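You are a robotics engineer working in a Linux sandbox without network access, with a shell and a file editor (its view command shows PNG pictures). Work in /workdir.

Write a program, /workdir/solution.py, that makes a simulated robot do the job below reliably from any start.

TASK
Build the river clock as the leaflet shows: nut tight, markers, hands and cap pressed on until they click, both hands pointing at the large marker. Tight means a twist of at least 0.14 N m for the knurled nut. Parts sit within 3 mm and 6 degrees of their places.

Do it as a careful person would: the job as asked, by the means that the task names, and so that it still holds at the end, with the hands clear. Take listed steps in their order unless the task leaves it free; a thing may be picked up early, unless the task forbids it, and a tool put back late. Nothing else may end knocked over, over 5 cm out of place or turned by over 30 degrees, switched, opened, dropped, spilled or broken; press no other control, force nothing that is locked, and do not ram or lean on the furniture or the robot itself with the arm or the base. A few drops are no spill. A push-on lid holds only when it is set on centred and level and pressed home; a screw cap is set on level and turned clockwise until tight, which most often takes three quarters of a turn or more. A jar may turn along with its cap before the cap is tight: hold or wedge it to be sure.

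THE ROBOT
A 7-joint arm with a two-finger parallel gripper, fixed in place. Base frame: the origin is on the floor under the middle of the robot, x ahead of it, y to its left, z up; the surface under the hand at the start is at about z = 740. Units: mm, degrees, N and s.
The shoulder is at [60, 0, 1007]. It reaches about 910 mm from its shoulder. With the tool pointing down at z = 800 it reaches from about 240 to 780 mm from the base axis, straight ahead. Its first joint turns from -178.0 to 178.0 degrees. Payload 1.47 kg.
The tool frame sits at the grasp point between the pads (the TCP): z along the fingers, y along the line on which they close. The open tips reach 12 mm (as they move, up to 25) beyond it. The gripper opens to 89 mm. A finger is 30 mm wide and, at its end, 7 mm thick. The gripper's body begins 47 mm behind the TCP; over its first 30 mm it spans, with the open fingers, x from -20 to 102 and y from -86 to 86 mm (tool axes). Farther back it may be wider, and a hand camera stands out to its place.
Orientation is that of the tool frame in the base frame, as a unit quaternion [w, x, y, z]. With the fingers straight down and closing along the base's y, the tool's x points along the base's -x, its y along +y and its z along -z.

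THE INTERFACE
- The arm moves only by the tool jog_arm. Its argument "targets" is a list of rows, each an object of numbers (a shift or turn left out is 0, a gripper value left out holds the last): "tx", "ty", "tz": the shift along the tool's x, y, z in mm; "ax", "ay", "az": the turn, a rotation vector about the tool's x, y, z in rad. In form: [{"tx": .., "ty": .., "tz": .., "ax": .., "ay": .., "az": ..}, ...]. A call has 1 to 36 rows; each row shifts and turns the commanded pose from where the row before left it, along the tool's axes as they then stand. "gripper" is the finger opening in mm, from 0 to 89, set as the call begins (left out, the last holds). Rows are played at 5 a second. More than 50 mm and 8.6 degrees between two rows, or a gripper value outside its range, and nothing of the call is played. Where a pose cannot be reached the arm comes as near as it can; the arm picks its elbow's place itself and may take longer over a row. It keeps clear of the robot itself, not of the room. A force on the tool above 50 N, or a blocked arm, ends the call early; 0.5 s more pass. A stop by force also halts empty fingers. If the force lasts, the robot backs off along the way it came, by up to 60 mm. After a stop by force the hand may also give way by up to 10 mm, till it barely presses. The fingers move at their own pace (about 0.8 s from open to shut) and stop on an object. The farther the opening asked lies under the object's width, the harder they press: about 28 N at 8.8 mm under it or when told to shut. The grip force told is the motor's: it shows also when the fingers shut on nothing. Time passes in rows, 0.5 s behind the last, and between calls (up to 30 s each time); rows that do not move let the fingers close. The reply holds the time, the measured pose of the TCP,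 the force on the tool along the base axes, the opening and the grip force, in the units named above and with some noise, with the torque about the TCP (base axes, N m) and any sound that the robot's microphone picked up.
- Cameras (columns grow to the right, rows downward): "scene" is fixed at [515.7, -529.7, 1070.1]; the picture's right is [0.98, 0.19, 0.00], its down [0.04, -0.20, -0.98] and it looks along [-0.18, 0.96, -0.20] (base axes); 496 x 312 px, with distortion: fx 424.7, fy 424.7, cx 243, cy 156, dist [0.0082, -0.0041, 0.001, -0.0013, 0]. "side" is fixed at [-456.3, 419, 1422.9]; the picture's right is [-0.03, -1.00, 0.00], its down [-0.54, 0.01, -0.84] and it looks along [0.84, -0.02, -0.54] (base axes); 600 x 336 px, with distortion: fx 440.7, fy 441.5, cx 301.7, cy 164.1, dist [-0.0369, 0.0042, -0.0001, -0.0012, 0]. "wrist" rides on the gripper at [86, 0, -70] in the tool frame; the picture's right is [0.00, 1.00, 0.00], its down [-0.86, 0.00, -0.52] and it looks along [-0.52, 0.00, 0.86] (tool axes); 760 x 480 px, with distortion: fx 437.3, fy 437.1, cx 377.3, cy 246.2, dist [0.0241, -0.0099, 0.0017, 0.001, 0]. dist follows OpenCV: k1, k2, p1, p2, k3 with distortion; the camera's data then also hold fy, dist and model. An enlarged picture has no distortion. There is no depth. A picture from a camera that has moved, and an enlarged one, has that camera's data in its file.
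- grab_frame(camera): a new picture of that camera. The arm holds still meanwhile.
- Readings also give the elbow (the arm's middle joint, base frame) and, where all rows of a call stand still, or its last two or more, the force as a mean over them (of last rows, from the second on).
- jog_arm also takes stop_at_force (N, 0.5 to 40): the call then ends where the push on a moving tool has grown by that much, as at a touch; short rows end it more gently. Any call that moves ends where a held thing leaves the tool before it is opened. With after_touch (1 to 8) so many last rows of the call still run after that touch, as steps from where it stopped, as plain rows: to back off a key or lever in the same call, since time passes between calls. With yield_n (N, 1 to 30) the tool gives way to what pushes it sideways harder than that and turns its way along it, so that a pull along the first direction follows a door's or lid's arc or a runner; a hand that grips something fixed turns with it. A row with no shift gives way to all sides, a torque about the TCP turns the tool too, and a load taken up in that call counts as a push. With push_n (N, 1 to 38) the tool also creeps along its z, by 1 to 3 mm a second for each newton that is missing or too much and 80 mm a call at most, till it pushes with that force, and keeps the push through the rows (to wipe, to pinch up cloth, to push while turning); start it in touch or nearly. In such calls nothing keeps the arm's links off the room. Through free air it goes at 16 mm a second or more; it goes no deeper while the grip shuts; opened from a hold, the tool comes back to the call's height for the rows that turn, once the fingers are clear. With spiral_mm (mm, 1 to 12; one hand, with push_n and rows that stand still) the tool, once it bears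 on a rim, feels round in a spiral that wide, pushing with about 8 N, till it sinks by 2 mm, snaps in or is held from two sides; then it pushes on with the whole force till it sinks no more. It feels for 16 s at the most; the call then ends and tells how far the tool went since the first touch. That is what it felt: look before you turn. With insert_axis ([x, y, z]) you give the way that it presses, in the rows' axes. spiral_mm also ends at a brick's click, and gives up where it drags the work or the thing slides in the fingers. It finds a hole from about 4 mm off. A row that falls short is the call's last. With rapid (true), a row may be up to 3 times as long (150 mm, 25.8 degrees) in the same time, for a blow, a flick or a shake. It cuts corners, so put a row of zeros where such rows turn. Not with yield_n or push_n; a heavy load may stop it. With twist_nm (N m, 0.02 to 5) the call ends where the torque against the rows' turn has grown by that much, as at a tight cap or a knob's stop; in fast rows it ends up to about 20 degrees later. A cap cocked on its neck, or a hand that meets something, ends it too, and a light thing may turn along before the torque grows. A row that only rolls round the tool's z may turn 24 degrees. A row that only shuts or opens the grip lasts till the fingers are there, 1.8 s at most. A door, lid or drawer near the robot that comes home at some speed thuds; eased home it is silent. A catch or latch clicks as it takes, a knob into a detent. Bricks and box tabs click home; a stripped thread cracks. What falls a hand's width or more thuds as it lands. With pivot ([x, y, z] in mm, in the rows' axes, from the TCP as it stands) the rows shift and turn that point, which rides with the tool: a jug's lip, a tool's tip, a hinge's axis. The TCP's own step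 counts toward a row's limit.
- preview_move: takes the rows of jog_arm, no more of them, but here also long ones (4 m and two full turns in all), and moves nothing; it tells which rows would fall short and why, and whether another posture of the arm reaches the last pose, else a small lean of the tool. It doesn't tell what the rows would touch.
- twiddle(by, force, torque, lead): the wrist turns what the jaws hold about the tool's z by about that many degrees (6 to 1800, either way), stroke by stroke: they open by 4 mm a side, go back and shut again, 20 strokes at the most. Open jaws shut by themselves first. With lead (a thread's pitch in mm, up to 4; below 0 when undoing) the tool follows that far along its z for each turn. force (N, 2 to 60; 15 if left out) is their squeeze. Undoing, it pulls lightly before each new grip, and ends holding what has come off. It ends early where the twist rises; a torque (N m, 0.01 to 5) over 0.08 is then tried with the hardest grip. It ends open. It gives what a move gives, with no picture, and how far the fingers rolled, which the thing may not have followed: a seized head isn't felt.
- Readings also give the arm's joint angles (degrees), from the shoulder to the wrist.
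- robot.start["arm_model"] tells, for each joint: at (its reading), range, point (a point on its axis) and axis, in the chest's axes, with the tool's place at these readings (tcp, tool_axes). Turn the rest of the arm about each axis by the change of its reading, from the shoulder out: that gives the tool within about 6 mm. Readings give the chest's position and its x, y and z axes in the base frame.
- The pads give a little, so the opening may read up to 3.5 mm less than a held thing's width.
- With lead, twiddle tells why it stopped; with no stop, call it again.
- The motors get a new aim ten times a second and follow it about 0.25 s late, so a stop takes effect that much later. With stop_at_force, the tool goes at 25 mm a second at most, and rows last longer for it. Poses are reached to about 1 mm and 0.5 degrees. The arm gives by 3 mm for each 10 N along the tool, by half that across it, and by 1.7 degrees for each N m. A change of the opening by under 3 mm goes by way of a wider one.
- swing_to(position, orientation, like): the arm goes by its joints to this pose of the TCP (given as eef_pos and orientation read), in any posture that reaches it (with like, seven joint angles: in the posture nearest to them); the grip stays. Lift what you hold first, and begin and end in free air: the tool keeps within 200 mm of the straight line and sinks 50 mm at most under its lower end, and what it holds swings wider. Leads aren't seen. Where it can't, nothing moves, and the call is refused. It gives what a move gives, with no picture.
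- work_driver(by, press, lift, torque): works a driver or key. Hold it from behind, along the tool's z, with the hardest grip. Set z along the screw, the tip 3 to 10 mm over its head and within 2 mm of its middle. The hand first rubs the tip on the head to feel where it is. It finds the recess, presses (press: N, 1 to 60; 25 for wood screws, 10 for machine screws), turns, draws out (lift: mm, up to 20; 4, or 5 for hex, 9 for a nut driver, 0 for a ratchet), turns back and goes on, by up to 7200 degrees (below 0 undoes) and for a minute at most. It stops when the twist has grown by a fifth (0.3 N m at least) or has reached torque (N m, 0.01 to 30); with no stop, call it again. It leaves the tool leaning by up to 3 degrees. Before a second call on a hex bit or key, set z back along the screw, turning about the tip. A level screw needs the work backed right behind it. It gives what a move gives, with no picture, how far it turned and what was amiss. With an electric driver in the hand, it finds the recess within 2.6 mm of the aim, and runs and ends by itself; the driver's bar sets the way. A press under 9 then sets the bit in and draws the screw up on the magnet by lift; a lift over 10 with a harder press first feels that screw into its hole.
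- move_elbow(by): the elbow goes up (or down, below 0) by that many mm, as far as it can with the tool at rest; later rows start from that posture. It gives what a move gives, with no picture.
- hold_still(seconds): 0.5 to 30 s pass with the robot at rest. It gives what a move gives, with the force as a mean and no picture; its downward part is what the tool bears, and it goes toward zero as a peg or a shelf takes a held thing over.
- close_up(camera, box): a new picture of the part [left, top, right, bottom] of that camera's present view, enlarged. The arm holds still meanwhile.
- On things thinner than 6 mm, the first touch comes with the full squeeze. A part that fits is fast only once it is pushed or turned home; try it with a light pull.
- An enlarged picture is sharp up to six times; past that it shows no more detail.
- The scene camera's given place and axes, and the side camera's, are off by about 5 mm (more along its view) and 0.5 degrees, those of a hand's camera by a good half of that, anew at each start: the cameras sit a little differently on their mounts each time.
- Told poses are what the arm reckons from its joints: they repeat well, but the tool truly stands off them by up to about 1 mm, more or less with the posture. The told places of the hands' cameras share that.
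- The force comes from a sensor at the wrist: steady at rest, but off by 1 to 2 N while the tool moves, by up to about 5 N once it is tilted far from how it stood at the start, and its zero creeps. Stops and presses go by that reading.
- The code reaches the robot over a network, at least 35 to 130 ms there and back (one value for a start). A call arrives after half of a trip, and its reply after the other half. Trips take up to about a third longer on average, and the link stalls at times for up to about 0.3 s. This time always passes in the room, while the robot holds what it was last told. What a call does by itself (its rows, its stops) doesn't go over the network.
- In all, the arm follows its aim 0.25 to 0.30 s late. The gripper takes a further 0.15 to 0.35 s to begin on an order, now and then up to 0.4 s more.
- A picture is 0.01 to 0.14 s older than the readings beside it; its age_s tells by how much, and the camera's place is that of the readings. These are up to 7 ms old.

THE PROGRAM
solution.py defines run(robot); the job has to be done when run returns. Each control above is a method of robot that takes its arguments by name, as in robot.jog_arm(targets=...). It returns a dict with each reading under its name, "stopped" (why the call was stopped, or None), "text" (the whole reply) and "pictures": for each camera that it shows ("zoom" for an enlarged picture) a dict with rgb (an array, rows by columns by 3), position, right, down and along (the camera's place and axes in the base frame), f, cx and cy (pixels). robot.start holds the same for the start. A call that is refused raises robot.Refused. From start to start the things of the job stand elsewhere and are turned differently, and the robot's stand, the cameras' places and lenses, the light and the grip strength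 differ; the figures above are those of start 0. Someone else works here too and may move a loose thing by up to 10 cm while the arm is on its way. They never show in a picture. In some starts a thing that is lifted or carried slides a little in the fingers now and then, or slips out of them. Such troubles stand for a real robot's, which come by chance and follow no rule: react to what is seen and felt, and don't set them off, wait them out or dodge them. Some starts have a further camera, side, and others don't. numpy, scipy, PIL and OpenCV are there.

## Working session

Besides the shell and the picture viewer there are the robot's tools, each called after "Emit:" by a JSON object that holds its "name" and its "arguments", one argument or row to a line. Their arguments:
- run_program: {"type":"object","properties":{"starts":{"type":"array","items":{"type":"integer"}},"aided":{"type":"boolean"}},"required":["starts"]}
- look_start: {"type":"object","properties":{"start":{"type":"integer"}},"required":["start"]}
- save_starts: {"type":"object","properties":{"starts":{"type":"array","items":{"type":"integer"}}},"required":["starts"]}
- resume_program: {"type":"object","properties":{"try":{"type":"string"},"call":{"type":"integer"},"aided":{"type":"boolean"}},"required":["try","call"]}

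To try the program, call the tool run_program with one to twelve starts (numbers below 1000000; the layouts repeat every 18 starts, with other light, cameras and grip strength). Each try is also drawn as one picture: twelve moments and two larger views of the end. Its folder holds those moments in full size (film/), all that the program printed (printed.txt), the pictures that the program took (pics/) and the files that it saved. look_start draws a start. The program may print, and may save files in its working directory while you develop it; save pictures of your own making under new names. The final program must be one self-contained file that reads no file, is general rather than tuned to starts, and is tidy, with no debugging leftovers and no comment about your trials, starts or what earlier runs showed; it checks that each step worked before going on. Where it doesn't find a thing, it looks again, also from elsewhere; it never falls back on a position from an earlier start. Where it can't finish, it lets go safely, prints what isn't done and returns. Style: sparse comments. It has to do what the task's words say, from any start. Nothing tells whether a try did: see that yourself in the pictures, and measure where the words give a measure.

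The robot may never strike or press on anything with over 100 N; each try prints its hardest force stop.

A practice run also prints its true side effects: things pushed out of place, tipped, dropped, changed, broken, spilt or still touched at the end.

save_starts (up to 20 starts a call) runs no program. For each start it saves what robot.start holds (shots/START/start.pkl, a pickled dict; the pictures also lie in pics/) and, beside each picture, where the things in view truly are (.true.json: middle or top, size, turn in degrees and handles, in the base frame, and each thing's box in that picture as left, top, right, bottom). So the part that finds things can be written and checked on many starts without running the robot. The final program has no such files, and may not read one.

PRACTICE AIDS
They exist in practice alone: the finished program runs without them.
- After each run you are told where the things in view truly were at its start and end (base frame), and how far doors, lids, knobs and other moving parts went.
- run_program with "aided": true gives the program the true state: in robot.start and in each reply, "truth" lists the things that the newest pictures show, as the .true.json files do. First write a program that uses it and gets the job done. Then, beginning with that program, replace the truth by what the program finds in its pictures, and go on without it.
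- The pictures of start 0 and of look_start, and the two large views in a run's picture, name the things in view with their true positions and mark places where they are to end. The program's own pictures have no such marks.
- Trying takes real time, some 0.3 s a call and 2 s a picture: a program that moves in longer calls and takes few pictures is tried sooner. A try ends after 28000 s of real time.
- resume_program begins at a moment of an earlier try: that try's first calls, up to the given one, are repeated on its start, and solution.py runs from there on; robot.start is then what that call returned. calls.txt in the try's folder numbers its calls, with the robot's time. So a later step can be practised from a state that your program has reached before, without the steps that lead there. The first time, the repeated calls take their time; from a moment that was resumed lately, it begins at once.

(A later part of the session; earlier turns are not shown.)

```bash
cd /workdir/src; cat h_hand.py; grep -n "def leans" -B12 -A25 d_parts.py
```

```text
class Handler(Bench):
    """Takes parts, carries them and sets them down."""

    def __init__(self, robot):
        super().__init__(robot)
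        self.keep_out = np.zeros((0, 3))
        self.grasp = None
        self.seat = None

    def choose_grasp(self, thing):
        """A grasp, and whether it serves the part's next step or only moves it to a better place."""
        kind, plan, along = thing.kind, partial(self.plan_grasp, thing), bearing(thing.axes[:, 2])
        if kind == 'movement' and thing.lies:
            plan = partial(self.plan_grasp, Thing('bush', thing.spot(0, 0, 33), thing.axes))
        elif kind == 'movement' and thing.leans:
            plan = partial(self.plan_grasp, Thing('bush', thing.spot(0, 0, 25), thing.axes), whole=thing)
        if thing.lies and kind != 'washer':
            grasp = plan([along], .5, (0,), [{'movement': 0, 'nut': -13.5, 'cap': -13.5}.get(kind, -15)])
            turns = [0, 180] * (kind not in HANDS) + [90, 270] * (kind != 'movement')
            return (grasp, True) if grasp else (plan(along + np.array(turns), .5), False)
        if thing.leans or thing.lies:
            yaws = thing.yaw + np.array([0, 180]) if kind in HANDS else along + np.array([0, 180, 15, -15, 165, 195])
            lowest = 3 if kind == 'movement' else SHAPES[kind].tips
            return next(filter(None, (plan(yaws, lowest + more) for more in (0, 2, 4))), None), False
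        if not thing.standing:
            grasp = plan([thing.yaw] if kind in HANDS else None, 2, (0,), [-11])
            return (grasp, True) if grasp else (plan(thing.yaw + np.arange(-45, 316, 15) if kind in HANDS else None, 2), False)
        if kind == 'washer':
            if thing.pos[2] < self.floor(thing.pos) + 5:
                return self.corner_pinch(thing), True
            across = self.one('block').yaw + 90
            return plan([across, across + 180]) or plan(across + np.array([-15, 15, 165, 195])) or plan(), True
        yaws = thing.yaw + np.arange(0, 360, 90) if kind == 'movement' else None
        offsets = (0,) if kind in ('movement', 'nut') + HANDS else (0, -7, 7)
        grasp = plan(thing.yaw + HUB_FLATS if kind in HANDS else yaws, leans=(0,), offsets=offsets)
        return (grasp, True) if grasp else (plan(yaws), False)

    def corner_pinch(self, washer):
        """A washer that lies flat is taken with the fingers' corners, the gripper leaning far over to one side."""
        azimuth = self.arm.kin.azimuth(washer.pos)
        for lean, turns in ((63, [60, 75, 90]), (63, [45, 105]), (45, np.arange(0, 136, 7.5))):
            grasp = self.plan_grasp(washer, azimuth + np.r_[turns, np.negative(turns)], -.7, [lean], corner=-15)
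            if grasp:
                return grasp._replace(pos=grasp.pos + 2 * heading(grasp.yaw), width=24, squeeze=20)
        return None

    def by_shaft(self, thing):
        movement = self.one('movement')
        return bool(movement and movement.fitted and apart(thing.middle, movement.pos) < 25)

    def over_hole(self, place):
        block, face = self.one('block'), self.one('face')
        if self.floor(place) == TABLE + 17:
            return abs((place - block.pos) @ block.axes[:, 1]) < 8
        return any(apart(place, face.pos + 62 * heading(face.yaw + angle)) < 8 for angle in range(0, 360, 90))

    def missing_studs(self):
        fitted = [t.kind for t in self.things if t.fitted]
        return [kind for kind, count in zip(STUDS, (3, 1, 1)) if fitted.count(kind) < count]

    def floors(self, kind, place):
        """The heights at which such a part may stand there."""
        floor = float(self.floor(place))
        if kind == 'washer' and floor == TABLE + 17:
            return [floor, TABLE + 26]
        if kind == 'movement' and apart(place, self.one('jig').pos) < 75:
            return [floor, floor + 6]
        return [floor, floor - 7] if 'marker' in kind and self.over_hole(place) else [floor]

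    def locate(self, thing, views):
        """Refine the part's kind and pose from close pictures; False if it isn't there."""
        kinds, place = self.missing_studs() if thing.kind in STUDS + ('stud',) else [thing.kind], thing.middle
        reach = 24 if self.by_shaft(thing) or thing.kind in HANDS + ('movement',) else 12
        rises = np.arange(0, 37, 4) if self.by_shaft(thing) else np.arange(-6 * self.over_hole(place), 13, 3)
        others = [lump for t in self.things if t.fitted and t.kind in SHAPES for lump in t.lumps[:3]]
        found = None
        if self.by_shaft(thing) and thing.kind in SEATS:
            found = threaded(views, thing.kind, self.one('movement').spot(0, 0, SEATS[thing.kind]))
        found = found or identify(views, {kind: self.floors(kind, place) for kind in kinds}, place, reach, rises, others)
        if found:
            thing.kind, thing.pos, thing.axes = found.kind, found.pos, found.axes
            if thing.kind == 'washer' and self.floor(thing.pos) == TABLE + 17 and thing.pos[2] > TABLE + 24 and not self.one('bar'):
                self.things.append(Thing('bar', at_height(thing.pos, TABLE + 17), self.one('block').axes))
        return found is not None

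    def look_closely(self, thing):
        grasp, _ = self.choose_grasp(thing)
        yaw, lean = (grasp.yaw, min(grasp.lean, 32)) if grasp else (self.arm.kin.azimuth(thing.pos), 12)
        ahead, height, distance, half = {'movement': (0, 25, 200, 58), 'hour hand': (12, 4, 170, 40),
                                         'minute hand': (18, 4, 170, 48)}.get(thing.kind, (0, 0, 165, 25))
        target = thing.spot(ahead, 0, height) if height else thing.middle
        half += 18 * self.by_shaft(thing)
        return self.locate(thing, self.close_ups(target, yaw, lean, distance, half, max(SHAPES[thing.kind].width + 13, 40)))

    def inspect(self, thing):
        """Look at a part from close by; one that isn't there is struck off, and the bench searched anew."""
        if self.look_closely(thing):
            return True
        self.things.remove(thing)
        self.blanks.append(thing.middle)
        if thing.kind != 'stud' or sum(t.kind in STUDS + ('stud',) for t in self.things) < 5:
            self.survey()
        return False

    def take(self, thing, grasp):
        arm, axes = self.arm, upright(grasp.yaw, grasp.lean)
        self.go(at_height(grasp.pos, max(grasp.pos[2], thing.top + tip_reach(grasp.opening)) + 5), axes, width=grasp.opening, skip=thing)
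        if abs(arm.width - grasp.opening) > 2:
            arm.grip(grasp.opening)
        low = (grasp.pos + tool_points(grasp.opening) @ axes.T)[:, 2].min() - self.floor(thing.middle)
        if low < 0 or (grasp.lean and low < 5):
            arm.feel([(grasp.pos - (low + 4) * UP, axes)], 2.5, step=2)
            arm.rise(-2.7 if grasp.squeeze else 1., rest=1)
        else:
            arm.feel([(grasp.pos, axes)], 3.5, step=5, rest=1)
        if arm.pos[2] - grasp.pos[2] > 4.5:
            raise Trouble(f'the fingers met something beside the {thing.kind}')
        if abs(arm.grip(grasp.squeeze) - grasp.width) > 3:
            raise Trouble(f'the fingers missed the {thing.kind}')
        pos, turn = (thing.pos - arm.pos) @ arm.axes, arm.axes.T @ thing.axes
        if thing.kind == 'movement' and thing.standing:
            turn = axes.T @ rot_z(grasp.yaw)
        if thing.fitted:
            arm.zero()
            arm.roll(-12, turn=3, rest=1)
            if 'pop' not in arm.sounds:
                raise Trouble(f'the {thing.kind} does not come loose')
        self.things.remove(thing)
        self.held, self.grasp = Thing(thing.kind, pos, turn), grasp
        self.held.pos[1] -= self.held.middle[1]
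        self.seat = self.sight_hold()
        arm.rise(14, step=10)
        if not self.holding():
            raise Trouble(f'the {thing.kind} did not come up with the fingers')

    def holding(self):
        return self.held is not None and self.arm.width > self.grasp.width - 3

    def sight_hold(self):
        """How far the held part seems to be under its place in the fingers, and how far turned."""
        arm, held, shape = self.arm, self.held, SHAPES[self.held.kind]
        pos, axes, is_hand = arm.pos + arm.axes @ held.pos, arm.axes @ held.axes, held.kind in HANDS
        half = {'movement': 50, 'hour hand': 36, 'minute hand': 46}.get(held.kind, 20)
        view = arm.close_up(pos + axes @ [12 * is_hand, 0, shape.height / 2], half)
        turns = [axes, blade_turns([view], Thing(held.kind, pos, axes), [0, -2, -4])[0]] if is_hand else [axes]
        fits = (fit_edges([view], shape.edges, pos - drop * UP, turn, [.15, .4, 1.2, 0, 0, 2 * is_hand], (1.3, .7, .4), arm.axes)
                for drop, turn in product((-2.5, 0, 2.5, 5, 7.5), turns))
        fit = max(fits, key=lambda f: f.share - .01 * abs(pos[2] - f.pos[2]) - .04 * apart(f.axes[:, 0], axes[:, 0]))
        return np.array([pos[2] - fit.pos[2], wrap(bearing(fit.axes[:, 0]) - bearing(axes[:, 0]))])

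    def has_slid(self):
        now = self.sight_hold()
        return min(now[0], now[0] - self.seat[0]) > 3 or min(abs(now[1]), abs(now[1] - self.seat[1])) > 3

    def tool_for(self, spot, yaw, lean=None):
        """Tool pose, its camera toward yaw, at which the held part rests on the spot."""
        axes = upright(yaw, self.grasp.lean if lean is None else lean)
        return resting(self.held.kind, axes @ self.held.axes, spot, spot[2]).middle - axes @ self.held.middle, axes

    def twist(self):
        """Which way the held part points, against the tool's yaw."""
        part = Thing(self.held.kind, np.zeros(3), upright(0, self.grasp.lean) @ self.held.axes)
        return bearing(part.axes[:, 2]) if part.lies else part.yaw * (part.kind in HANDS)

    def askew(self):
        """How far the gripper stays turned from straight ahead, where the wrist can't lean as far as it does."""
        return wrap(self.grasp.yaw - self.arm.kin.azimuth(self.grasp.pos)) * (self.grasp.lean > 45)

    def best_yaw(self, foot, yaws):
        azimuth, fitted = self.arm.kin.azimuth(foot), [t for t in self.things if t.fitted]
        for room, yaw in product((15, 1), yaws):
            pos, axes = self.tool_for(foot, yaw)
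            if (abs(wrap(yaw - azimuth)) < 140 and self.clearance(pos, axes, self.grasp.width + 10, fitted) > room
                    and self.arm.kin.reaches(pos, axes)):
                return yaw
        raise Trouble(f'no way to bring the {self.held.kind} to its place')

    def lower(self, foot, yaw, above, slack):
        """Bring the held part down to its place from that height, feeling for the way in; gives how high it ends."""
        arm, (pos, axes) = self.arm, self.tool_for(foot, yaw)
        self.go(pos + (above + 8) * UP, axes)
        if self.holding() and self.has_slid():
            raise Trouble(f'the {self.held.kind} slid in the fingers')
        arm.move(pos + (above + 5) * UP, axes, rest=1)
        arm.true_up()
        arm.feel([(pos - 3 * UP, axes)], 3.)
        for _ in range(3):
            if self.holding() and arm.pos[2] - pos[2] > slack and not arm.snapped():
                arm.jog([], rest=4, push_n=9., spiral_mm=3., insert_axis=[float(v) for v in -arm.axes[2]])
                arm.aim = arm.pos, arm.aim[1]
        if not self.holding():
            raise Trouble(f'the {self.held.kind} slipped out of the fingers')
        return arm.pos[2] - pos[2]

    def let_go(self, spot):
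        """Take the load off, open and rise; gives the part as it is taken to stand."""
        arm, held = self.arm, self.held
        if arm.push > 2:
            arm.move(at_height(arm.aim[0], arm.pos[2] + .3), rest=2)
        thing = Thing(held.kind, spot, rot_z(bearing(arm.axes @ held.axes[:, 0])))
        self.held = None
        self.things.append(thing)
        arm.grip(self.grasp.width + 10)
        arm.rise(25, step=12)
        return thing

    def set_down(self, spot, yaw, lean=None):
        pos, axes = self.tool_for(spot, yaw, lean)
        self.go(pos + 16 * UP, axes)
        self.arm.feel([(pos - 2.5 * UP, axes)], 2.5, step=3)
        self.let_go(spot)

    def free_spots(self):
        """Bare places on the bench within easy reach, best first."""
        spots, jig = self.free, self.one('jig')
        reach = apart(spots, self.arm.kin.shoulder)
        room = gaps(self.things, spots)[0].min(1) - 25 * (self.held.kind in HANDS + ('movement',))
        for point in self.keep_out:
            room = np.minimum(room, apart(spots, point))
        detour = apart(spots, self.arm.pos) + apart(spots, jig.spot(170, -40))
        cost = detour / 4 + np.maximum(np.abs(reach - 470), 110) - 9 * np.minimum(room, 50)
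        return spots[np.argsort(cost)[:200:5]]

    def set_aside(self):
        arm, turn = self.arm, self.askew() - self.twist() / 2
        for spot in self.free_spots():
            yaw = arm.kin.azimuth(spot) + turn
            pos, axes = self.tool_for(spot, yaw)
            if self.clearance(pos, axes, self.grasp.width + 14) > 12 and arm.kin.reaches(pos, axes):
                return self.set_down(spot, yaw)
        raise Trouble('no room on the bench')

    def tip_over(self, spots, leans):
        """Set the held part down with the gripper leaning far over, which turns the part by as much."""
        arm, hull = self.arm, tool_points(self.grasp.width + 10)
        for lean, spot, turn in product(leans, spots, (60, -60, 80, -80, 45, -45, 100, -100)):
            yaw = arm.kin.azimuth(spot) + turn
            pos, axes = self.tool_for(spot, yaw, lean)
            path = [self.tool_for(spot + 45 * UP, yaw, angle) for angle in np.linspace(0, lean, 12)]
            if (self.clearance(pos, axes, self.grasp.width + 10) > 6 and (pos + hull @ axes.T)[:, 2].min() > TABLE + 1.5
                    and all(self.clearance(*pose, self.grasp.width + 10) > 10 for pose in path)
                    and arm.kin.margin(path + [(pos, axes)]) > 8):
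                self.go(*path[0])
                if not arm.jog(path[1:], turn=6):
                    raise Trouble('the arm was stopped while it leaned over')
                self.set_down(spot, yaw, lean)
                arm.jog(path[::-1])
                return
        raise Trouble(f'no room to turn the {self.held.kind} over')

    def stand_up(self, thing):
        """Turn the held part toward upright; one that must turn far is set on the face, where the gripper can hang over the edge."""
        tilt, face = math.degrees(math.acos(np.clip(thing.axes[2, 2], -1, 1))), self.one('face')
        if 'marker' in thing.kind and thing.lies or thing.kind in HANDS and not thing.lies:
            self.tip_over([face.spot(47 * a, -47 * b, 14) for a, b in CORNERS], min(tilt, 86) - np.array([0, 5]))
        else:
            self.tip_over(self.free_spots()[:12], [min(tilt, 63)])

    def likeliest(self, kind):
        """The loose thing to try first for such a part; any that lies on the clock comes before the others."""
        things = [t for t in self.things if not t.fitted and (t.kind == kind or t.kind == 'stud' and kind in STUDS)]
        return min(things, key=lambda t: (self.floor(t.middle) < TABLE + 40, t.kind != kind, apart(t.pos, self.arm.pos)), default=None)

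    def search_by_shaft(self, kind):
        """Look where a survey can't tell a dropped part from those that are fitted."""
        if self.one('face').fitted:
            thing = Thing(kind, self.one('movement').spot(0, 0, 32), rot_z(self.one('jig').yaw + 90))
            if self.look_closely(thing):
                self.things = [t for t in self.things if t.kind != thing.kind or t.kind in STUDS] + [thing]

    def fetch(self, kind):
        """Find such a part and take it, first moving it or standing it up if it can't be fitted as it is."""
        first_survey, searched = self.surveys, False
        for _ in range(20):
            if self.surveys > first_survey + 4:
                break
            if not searched and (self.likeliest(kind) is None or self.surveys > first_survey + 1):
                searched = True
                self.search_by_shaft(kind)
            thing = self.likeliest(kind)
            if thing is None:
                self.things, self.blanks = [t for t in self.things if t.fitted or t.kind not in STUDS], []
                self.survey()
                continue
            if not self.inspect(thing) or thing.kind != kind:
                continue
            grasp, direct = self.choose_grasp(thing)
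            if grasp is None:
                self.make_room(thing)
                continue
            self.take(thing, grasp)
            if not direct:
                self.set_aside()
            elif not thing.standing:
                self.stand_up(thing)
            else:
                return
        raise Trouble(f'no {kind} could be found and taken')

    def move_away(self, thing):
        if self.inspect(thing):
            grasp, _ = self.choose_grasp(thing)
            if grasp is None:
                raise Trouble(f'the {thing.kind} is in the way')
            self.take(thing, grasp)
            self.set_aside()

    def make_room(self, thing):
        near = [t for t in self.loose() if t is not thing and gaps([t], thing.middle[None])[0].min() < 45]
        if not near:
            raise Trouble(f'the {thing.kind} cannot be taken where it is')
        self.move_away(min(near, key=lambda t: apart(t.middle, thing.middle)))

    def clear(self, in_the_way):
        for _ in range(8):
            things = [t for t in self.loose() if in_the_way(t)]
            if not things:
                return
            self.move_away(things[0])
        raise Trouble('parts stay in the way')

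    def turn_upright(self):
        arm, jig = self.arm, self.one('jig')
        yaw, lean = yaw_and_lean(arm.axes)
        if abs(arm.axes[2, 1]) > .5:
            if not self.change_posture(*self.viewpoint(jig.spot(0, 0, 32), jig.yaw + 90, 0, 260), 80):
                raise Trouble('the wrist cannot be turned back')
        elif lean > 45:
            arm.move(arm.pos + 30 * UP, upright(yaw))

    def get_free(self):
        """Put down what the fingers still hold and rise."""
        arm = self.arm
        arm.aim = arm.pos, arm.axes
        if not self.holding():
            if self.held and arm.grip(0) > 1.5:
                arm.feel([(arm.pos - 60 * UP, arm.axes)], 2.5)
            self.held = None
            arm.grip(arm.width + 10)
        arm.rise(40, step=10)
        self.turn_upright()
        if self.held:
            self.set_aside()
125-    def middle(self):
126-        return self.pos + self.axes[:, 2] * SHAPES[self.kind].height / 2
127-
128-    @property
129-    def standing(self):
130-        return self.axes[2, 2] > .995
131-
132-    @property
133-    def lies(self):
134-        return abs(self.axes[2, 2]) < .6
135-
136-    @property
137:    def leans(self):
138-        return .6 <= abs(self.axes[2, 2]) <= .995
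139-
140-    @property
141-    def lumps(self):
142-        return [self.pos + lump @ self.axes.T for lump in SHAPES[self.kind].lumps]
143-
144-    @property
145-    def depth(self):
146-        """From the middle down to the lowest point."""
147-        return self.middle[2] - np.vstack(self.lumps)[:, 2].min()
148-
149-    @property
150-    def top(self):
151-        return np.vstack(self.lumps)[:, 2].max()
152-
153-    def spot(self, x, y, z=0.):
154-        return self.pos + self.axes @ [x, y, z]
155-
156-    def solids(self):
157-        """Rows of x, y, yaw, half length, half width, corner radius, top."""
158-        if not self.standing:
159-            outlines = [(cv2.minAreaRect(lump[:, :2].astype(np.float32)), lump[:, 2].max()) for lump in self.lumps]
160-            return [(*centre, yaw, size[0] / 2, size[1] / 2, 0, top) for (centre, size, yaw), top in outlines]
161-        prisms = SOLIDS.get(self.kind) or [(0, 0, 0, 0, SHAPES[self.kind].width / 2, SHAPES[self.kind].height)]
162-        return [(*self.spot(x, y)[:2], self.yaw, *size, self.pos[2] + top) for x, y, *size, top in prisms]
```

```bash
cd /workdir; grep -n "hour" runs/064_start135/log.txt | cut -c1-220 | head -60; grep -n "leans" src/*.py | grep -v "^src/[txez]" | cut -c1-200
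```

```text
21:    hour hand 576.7,247.0,740.0 yaw -160.0  
27:* tilted large hour marker [475.0, 180.0, 748.0] 180 [740.0, 757.0]
139:    hour hand 577.3,247.5,740.0 yaw -158.4  
146:* tilted large hour marker [475.0, 180.0, 748.0] 180 [740.0, 757.0]
308:    hour hand 576.6,246.8,740.0 yaw -160.0  
315:* tilted large hour marker [475.0, 180.0, 748.0] 180 [740.0, 757.0]
316:* tilted small hour marker [470.0, 208.0, 746.0] 90 [738.0, 754.0]
414:    hour hand 577.3,246.8,740.0 yaw -160.0  
418:* tilted large hour marker [475.0, 180.0, 748.0] 180 [740.0, 757.0]
440:    hour hand 577.3,248.2,740.0 yaw -158.4  
445:* tilted large hour marker [475.0, 180.0, 748.0] 180 [740.0, 757.0]
540:    hour hand 576.6,246.8,740.0 yaw -160.0  
544:* tilted large hour marker [428.0, 405.0, 792.0] 90 [781.0, 804.0]
592:* locate True hour hand 576.8,247.2,740.3 -159.9 axis 0.0,0.0,1.0 TRUE-est -0.7,-0.0,-0.3 yaw 110.0 tilt 0
596:* hold hour hand 0.3,0.0,28.6 slide,turn 0.7,-0.3 TRUE-est 0.3,0.0,-0.3 yaw 110.0 tilt 0
598:* took hour hand 576.8,247.2,769.0 yaw -227 lean 0 w 16/29
601:* DROPPED hour hand 6 23
603:!! hour hand: dropped
625:    hour hand 507.3,318.2,740.0 yaw -134.4  
628:* tilted hour hand [496.0, 307.0, 744.0] 180 [740.0, 749.0]
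636:* locate True hour hand 507.1,317.4,748.5 -135.9 axis 0.0,0.0,-1.0 TRUE-est -21.9,-20.8,-8.5 yaw -46.0 tilt 180
640:!! hour hand: the fingers missed the hour hand
661:    hour hand 502.0,314.2,740.0 yaw -133.6  
664:* tilted hour hand [490.0, 303.0, 744.0] 180 [740.0, 749.0]
675:* locate True hour hand 500.7,313.9,748.2 -132.6 axis 0.0,0.0,-1.0 TRUE-est -20.7,-22.0,-8.2 yaw -42.0 tilt 180
680:!! hour hand: the fingers missed the hour hand
701:    hour hand 502.0,314.8,740.0 yaw -131.1  
704:* tilted hour hand [492.0, 304.0, 744.0] 180 [740.0, 749.0]
712:* locate True hour hand 502.2,315.4,748.9 -131.7 axis 0.0,0.0,-1.0 TRUE-est -20.0,-22.7,-8.9 yaw -41.0 tilt 180
716:!! hour hand: the fingers missed the hour hand
717:* STEP FAILED hour hand 4 attempts at the hour hand failed
760:    hour hand 500.6,310.8,740.0 yaw -136.1  
763:* tilted hour hand [489.0, 301.0, 744.0] 180 [740.0, 749.0]
828:    hour hand 500.6,311.5,740.0 yaw -136.1  
831:* tilted hour hand [489.0, 301.0, 744.0] 180 [740.0, 749.0]
src/d_parts.py:137:    def leans(self):
src/d_parts.py:322:    """The part near the place, or None. It stands on one of its kind's floors, or lies or leans by these rises over the first."""
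src/f_bench.py:284:    def plan_grasp(self, thing, yaws=None, tips=None, leans=(0, 12, 22, 32, 42), offsets=(0, -7, 7), corner=-12.5, whole=None):
src/f_bench.py:291:        for lean in leans:
src/f_bench.py:322:            leans = [0, lean / 2, lean] if poses else [lean]
src/f_bench.py:323:            options = ((tilt, self.viewpoint(target, yaw + turn, tilt, distance + more)) for tilt in leans for more in (0, 40, 90))
src/h_hand.py:17:        elif kind == 'movement' and thing.leans:
src/h_hand.py:23:        if thing.leans or thing.lies:
src/h_hand.py:37:        grasp = plan(thing.yaw + HUB_FLATS if kind in HANDS else yaws, leans=(0,), offsets=offsets)
src/h_hand.py:235:    def tip_over(self, spots, leans):
src/h_hand.py:238:        for lean, spot, turn in product(leans, spots, (60, -60, 80, -80, 45, -45, 100, -100)):
```

```bash
cd /workdir/src; sed -n 1,124p d_parts.py; grep -n "def plan_grasp" -A42 f_bench.py
```

```text
DOTS = np.array([62 * heading(a) for a in (30, 60, 120, 150, 210, 240, 300, 330)])
REST_TURN = -12
CORNERS = ((1, 1), (-1, 1), (-1, -1), (1, -1))


def river(x, y):
    return (np.hypot(x, y) < 82) & (np.abs(y - 24.5 * np.sin(x / 39)) < 14)


def hand_pattern(tip):
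    def body(x, y, grown=0):
        return band(0, 7 + grown)(x, y) | box(0, tip - 5 + 2 * grown, -3 - grown, 3 + grown)(x, y)
    return Pattern(tip + 14, 360, [(pale, band(3.5, 7), .45), (pale, box(8, tip - 12, -3, 3), .3),
                                   (pale, box(tip - 16, tip - 6, -2, 2), .25), (pale, lambda x, y: body(x, y, 8) & ~body(x, y, 4), -1.2),
                                   (pale, box(tip + 1, tip + 9, -2, 2), -.3), (brass, body, -.5)])


PATTERNS = {
    'jig': Pattern(150, 360, [(red, box(-38, 38, -88, -75), .4), (pale, box(-98, 98, -70, 98), .4),
                              (bench, rim(-100, 100, -95, 100, 2, 10), .2)]),
    'leaflet': Pattern(252, 360, [(white, box(-208, 208, 1, 9), .45), (bench, box(-208, 208, -11, -2), .25),
                                  (bench, lambda x, y: box(213, 250, -4, 5)(np.abs(x), y), .15),
                                  (white, lambda x, y: box(170, 208, 1, 9)(np.abs(x), y), .15)]),
    'face': Pattern(100, 360, [(blue, river, .5), (walnut, lambda x, y: (np.hypot(x, y) < 82) & (y > -72) & (np.abs(y) > 42), .5),
                               (walnut, lambda x, y: (np.hypot(x, y) < 96) & ((np.hypot(x, y) > 87) | (y < -76)), -.4)]),
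    'dots': Pattern(72, 360, [(light, band(0, 2, DOTS), 1), (light, band(3.5, 6, DOTS), -1)]),
    'twelve': Pattern(86, 360, [(light, band(4.4, 5.5, [(0, 62)]), -1), (light, band(7, 9, [(0, 62)]), 1),
                                (walnut, box(-18, 18, 76, 82), 1)]),
    'block': Pattern(115, 180, [(pale, box(-99, 99, -21, 21), 1), (pale, rim(-100, 100, -22, 22, 2, 10), -1.5)]),
    'dark': Pattern(62, 1, [(dark, band(0, 8), .4), (dark, band(8, 24), .4), (wooden, band(45, 62), .2)]),
    'movement': Pattern(62, 90, [(black, box(-27, 27, -27, 27), .6), (wooden, rim(-28, 28, -28, 28, 1, 7), .2),
                                 (wooden, rim(-28, 28, -28, 28, 8, 8), .2)]),
    'washer': Pattern(20, 1, [(grey, band(7.5, 11.5), 1), (grey, band(0, 3.5), -.4), (grey, band(15, 20), -.5),
                              (wooden, band(15, 20), .2)]),
    'hub': Pattern(16, 1, [(pale, band(3.5, 6.5), 1), (pale, band(11, 15), -1.3), (brass, band(0, 7), -.5)]),
    'hour hand': hand_pattern(38),
    'minute hand': hand_pattern(51),
}

SHAFT = [(5, 33, 43.5), (3, 45, 54), (2, 54, 63), (1.1, 63, 68)]
STACK = [(12.5, 32, 34), (11, 34, 43), (8, 45.7, 53.7), (7, 54.7, 62.7)]
SEATS = {'hour hand': 45.7, 'minute hand': 54.7, 'cap': 63.7}


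def movement_edges(eye):
    """The shaft and the case's silhouette."""
    sides = [placed(line((28, -23, 0), (28, 23, 0), 1.), UP * z, rot_z(a)) for a in (0, 90, 180, 270)
             for z, facing in ((.7, eye[2] < 0), (17., eye[2] > 18)) if (eye @ heading(a) > 28) != facing]
    return turned(SHAFT, sides, .5)(eye)


def jig_edges(_):
    bracket = [(13.7, 29.7), (13.7, 37.7), (37.7, 37.7), (37.7, 13.7), (29.7, 13.7)]
    return np.vstack([chain([(a * x, b * y) for x, y in bracket], 6, 1.5) for a, b in CORNERS]
                     + [ring(7, 17.5, 1.5, (50 * a, 50 * b)) for a, b in CORNERS])


# tips: how far above the part's foot the finger tips take it; lumps: convex pieces that make up its body.
Shape = namedtuple('Shape', 'width height tips edges lumps')


def drums(sections):
    return [np.vstack([ring(radius, z, 1.5)[:, :3] for z in (low, high)]) for radius, low, high in sections]


def round_shape(height, tips, sections, *extra):
    return Shape(2 * max(s[0] for s in sections), height, tips, turned(sections, extra), drums([*sections, (1, 0, height)]))


def hand_shape(radius, bore, root, shoulder, tip):
    hub, blade = [(radius, 0, 7.9)], [(radius, root), shoulder, (tip, 0), (shoulder[0], -shoulder[1]), (radius, -root)]
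    below, above = (turned(hub, [ring(bore, end), chain(blade, side, 1.)]) for end, side in ((0, 0), (8, 2)))
    return Shape(2 * radius, 8, 3, lambda eye: (above if eye[2] > 1 else below)(eye),
                 drums(hub) + [np.array([(x, y, z) for x, y in blade for z in (0, 2)])])


SHAPES = {
    'movement': Shape(56, 18, 8, movement_edges,
                      drums([(5, 18, 45)] + SHAFT[1:3]) + [np.array(list(product((-27, 27), (-27, 27), (0, 18))))]),
    'bush': round_shape(20, 3, [(5, 0, 20)]),
    'washer': round_shape(2, -4.5, [(12.5, 0, 2)], ring(5.5, 2)),
    'nut': round_shape(9, 2, [(11, 0, 9)], ring(5.2, 9)),
    'small marker': round_shape(17, 9, [(3.8, .5, 7), (6, 7, 16.1)], ring(5.2, 17)),
    'large marker': round_shape(17, 9, [(5.8, .5, 7), (8, 7, 16.1)], ring(7.2, 17)),
    'cap': round_shape(9, 1.5, [(6, 0, 7.7)], ring(4.85, 9), ring(6, 4.1), ring(1.4, 0)),
    'hour hand': hand_shape(8, 3.3, 4, (26.6, 5), 38),
    'minute hand': hand_shape(7, 2.3, 2.9, (36, 3.4), 51),
}
SHAPES['stud'] = SHAPES['large marker']
STUDS = ('small marker', 'large marker', 'cap')
BRASS = STUDS + ('nut',)
HANDS = ('hour hand', 'minute hand')
# A hand's hub is eight-sided to the touch, and creeps round in the fingers unless it is held by its flats.
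HUB_FLATS = np.array([22.5, -22.5, 67.5, -67.5])

# Obstacles are upright prisms: x, y, half length, half width, corner radius, height.
SOLIDS = {
    'jig': [(0, 3, 100, 97.5, 0, 0), (0, -81.5, 40, 6.5, 0, 27)] + [(50 * a, 50 * b, 0, 0, 7, 18) for a, b in CORNERS]
           + [(26 * a, 26 * b, 12, 12, 0, 6) for a, b in CORNERS],
    'leaflet': [(0, 99 + 3.4 * k, 211.5, 100 - 3.4 * k, 0, 13.4 * (k + 1)) for k in range(20)],
    'block': [(0, 0, 101, 23, 0, 17)],
    'bar': [(0, 0, 5.5, 23, 0, 9)],
    'rest': [(-40, 0, 8, 60, 0, 24), (40, 0, 8, 60, 0, 24), (0, 0, 32, 12, 0, 12)],
    'face': [(0, 0, 0, 0, 85, 14)],
    'movement': [(0, 0, 28, 28, 0, 18), (0, 0, 0, 0, 6, 74)],
    'hour hand': [(0, 0, 0, 0, 8, 8), (21, 0, 17, 5, 0, 2)],
    'minute hand': [(0, 0, 0, 0, 7, 8), (27, 0, 24, 4, 0, 2)],
}


class Thing:
    """pos is the middle of the foot; the axes' z runs from foot to top and their x along a hand's blade."""

    def __init__(self, kind, pos, axes=np.eye(3)):
        self.kind, self.pos, self.axes = kind, np.array(pos, float), axes
        self.fitted = False

    @property
    def yaw(self):
        return bearing(self.axes[:, 0])

    @property
284:    def plan_grasp(self, thing, yaws=None, tips=None, leans=(0, 12, 22, 32, 42), offsets=(0, -7, 7), corner=-12.5, whole=None):
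285-        """The reachable grasp with the most room round the fingers, upright where that is possible."""
286-        shape, kin = SHAPES[thing.kind], self.arm.kin
287-        azimuth, current = kin.azimuth(thing.pos), yaw_and_lean(self.arm.aim[1])[0]
288-        yaws = azimuth + np.arange(-135, 136, 7.5) if yaws is None else [y for y in yaws if abs(wrap(y - azimuth)) < 150]
289-        low, tips = thing.middle[2] - (shape.width if thing.lies else shape.height) / 2, shape.tips if tips is None else tips
290-        floor = self.floor(thing.middle)
291-        for lean in leans:
292-            options = []
293-            for yaw, offset in product(yaws, offsets if lean == 0 or thing.kind in ('movement', 'bush') else [corner]):
294-                axes = upright(yaw, lean)
295-                width = shape.height if thing.lies and abs(axes[:, 1] @ thing.axes[:, 2]) > .7 else shape.width
296-                height = max(tips, min(tips, 2) + (15 + offset) * math.sin(math.radians(lean))) + .7
297-                pos = at_height(thing.middle, low + height) - axes @ [offset, 0, tip_reach(width)]
298-                for gap in (13, 7):
299-                    room = self.clearance(pos, axes, width + gap, [thing, whole], floor)
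300-                    cost = abs(wrap(yaw - azimuth)) / 120 + abs(wrap(yaw - current)) / 240 + abs(offset) / 4 + (gap < 10)
301-                    if room > -1:
302-                        options.append((min(room, 4.5) - cost, Grasp(pos, yaw, lean, width, width + gap)))
303-                    if room > 4.5:
304-                        break
305-            for _, grasp in sorted(options, key=lambda o: -o[0])[:12]:
306-                axes = upright(grasp.yaw, lean)
307-                if kin.reaches(grasp.pos, axes) and kin.reaches(grasp.pos + 55 * UP, axes):
308-                    return grasp
309-        return None
310-
311-    def has_in_view(self, pos, axes, target):
312-        place, turn = self.arm.lens_place
313-        right, down, along = ((target - pos) @ axes - place) @ turn
314-        return abs(right) < .5 * along and -.3 * along < down < .1 * along
315-
316-    def close_ups(self, target, yaw, lean, distance, half, width):
317-        """Enlarged pictures of the target from two sides, the last with the camera toward yaw if there is room."""
318-        current, azimuth = yaw_and_lean(self.arm.aim[1])[0], self.arm.kin.azimuth(target)
319-        side = math.copysign(1, wrap(current - azimuth) - wrap(yaw - azimuth))
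320-        poses = []
321-        for turn in np.array([0, 70, -70, 40, -40, 100, -100]) * side:
322-            leans = [0, lean / 2, lean] if poses else [lean]
323-            options = ((tilt, self.viewpoint(target, yaw + turn, tilt, distance + more)) for tilt in leans for more in (0, 40, 90))
324-            if len(poses) < 2 and abs(wrap(yaw - azimuth) + turn) < 155:
325-                poses += islice((pose for tilt, pose in options
326-                                 if self.clearance(*pose, width) > 8 and (tilt == lean or self.has_in_view(*pose, target))), 1)
```

```bash
cd /workdir; sed -n 626,645p runs/064_start135/log.txt | cut -c1-260; grep -n "minute" runs/064_start129/log.txt | cut -c1-200 | tail -20 | head -14
```

```text
    cap 497.0,181.5,740.6 yaw 0.0  
* tilted knurled nut [378.0, 350.0, 790.0] 180 [785.0, 794.0]
* tilted hour hand [496.0, 307.0, 744.0] 180 [740.0, 749.0]
 #509 927 _jog<go 397.6,367.2,898.6 y45.0,0.0 d 0.4,-0.9,0.1 F 0.3,-0.2,-0.2 T 0.06,0.02,0.00 w 80.0 0 j -3,16,53,116,-15,55,13
* face True 379.41,350.42,769.86 -47.21 [8] TRUE-est -0.4,-0.2,0.1 yaw -47.0 tilt 0
 #511 930 _jog<go 379.2,348.9,873.7 y114.9,0.1 d 0.3,-0.4,0.3 F -0.1,-0.2,0.3 T 0.03,0.01,0.00 w 50.0 0 j -18,19,69,124,-23,52,-50
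 #513 933 _jog<go 378.0,348.6,873.6 y45.0,-0.1 d -0.3,-0.8,0.2 F -0.1,-0.2,0.3 T 0.05,-0.03,0.00 w 50.0 0 j -6,13,55,124,-13,49,12
* shaft 378.96,350.24,751.44 0.70 TRUE-est -1.0,-0.2,0.6 yaw -46.0 tilt 0
 #515 935 _jog<go 501.1,310.0,819.7 y23.0,-0.0 d 0.4,-0.3,-0.6 F 0.4,-0.1,0.1 T 0.03,0.01,0.01 w 40.1 0 j -1,30,40,110,-26,49,30
 #517 938 _jog<go 499.8,308.3,820.5 y-47.3,0.1 d -0.4,0.2,0.2 F -0.1,-0.2,0.2 T 0.04,-0.02,-0.01 w 40.1 0 j 11,26,26,112,-16,46,93
* locate True hour hand 507.1,317.4,748.5 -135.9 axis 0.0,0.0,-1.0 TRUE-est -21.9,-20.8,-8.5 yaw -46.0 tilt 180
 #519 949 _jog<go 512.5,312.2,777.6 y-46.0,-0.1 d 0.5,-0.2,-0.7 F -0.2,-0.1,0.4 T 0.04,-0.01,0.00 w 28.9 0 j 11,33,26,109,-20,43,94
 #520 950 _jog<feel 511.7,312.3,771.6 y-46.0,-0.1 d -0.3,-0.1,3.4 F 0.2,-0.4,1.2 T 0.07,0.06,0.00 w 28.9 1 j 12,34,25,109,-20,42,94 stopped in row 3: TOUCH
 #521 952 _jog<grip 511.8,312.9,772.7 y-46.0,-0.2 d 0.1,0.6,1.1 F -0.3,-0.0,2.4 T 0.09,0.05,0.01 w 0.0 22 j 12,34,25,109,-20,42,94
!! hour hand: the fingers missed the hour hand
 #522 953 _jog<grip 512.5,313.1,773.4 y-46.0,-0.3 d 0.7,0.2,0.7 F 0.2,0.4,3.5 T 0.06,0.05,-0.01 w 9.7 0 j 11,34,25,109,-20,42,94
 #523 954 _jog<get_free 511.7,312.1,811.5 y-46.0,-0.3 d -0.1,-0.8,-1.2 F 0.1,0.0,0.2 T 0.02,0.03,-0.01 w 10.1 0 j 10,29,27,108,-17,47,92
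 #524 958 _jog<go 614.5,-37.1,1135.5 y45.1,31.1 d -0.3,-0.2,-0.9 F -0.2,-0.3,0.5 T 0.08,0.01,0.02 w 88.3 0 j -19,1,6,96,28,68,-66
 #526 960 _jog<go 438.4,140.1,1136.1 y45.1,31.1 d 0.4,0.2,-0.3 F -0.4,0.0,0.2 T 0.05,0.02,0.02 w 88.3 0 j -12,-37,17,130,34,64,-51
 #528 963 _jog<go 253.7,324.6,1136.0 y45.0,31.0 d -0.5,0.8,-0.4 F -0.4,0.1,0.2 T 0.03,-0.01,-0.01 w 88.3 0 j 7,-56,34,134,36,66,-15
1761:    minute hand 599.2,255.7,740.0 yaw 25.8  
1764:* tilted minute hand [618.0, 265.0, 742.0] 171 [733.0, 751.0]
1789:    minute hand 598.5,254.4,740.0 yaw 27.1  
1792:* tilted minute hand [618.0, 265.0, 742.0] 171 [733.0, 751.0]
1814:    minute hand 598.5,255.1,740.0 yaw 26.4  
1817:* tilted minute hand [618.0, 265.0, 742.0] 171 [733.0, 751.0]
1839:    minute hand 599.2,255.7,740.0 yaw 25.8  
1842:* tilted minute hand [618.0, 265.0, 742.0] 171 [733.0, 751.0]
1864:    minute hand 598.5,254.4,740.0 yaw 27.1  
1867:* tilted minute hand [618.0, 265.0, 742.0] 171 [733.0, 751.0]
1892:    minute hand 598.5,255.1,740.0 yaw 26.4  
1895:* tilted minute hand [618.0, 265.0, 742.0] 171 [733.0, 751.0]
1917:    minute hand 599.2,255.7,740.0 yaw 25.8  
1920:* tilted minute hand [618.0, 265.0, 742.0] 171 [733.0, 751.0]
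```

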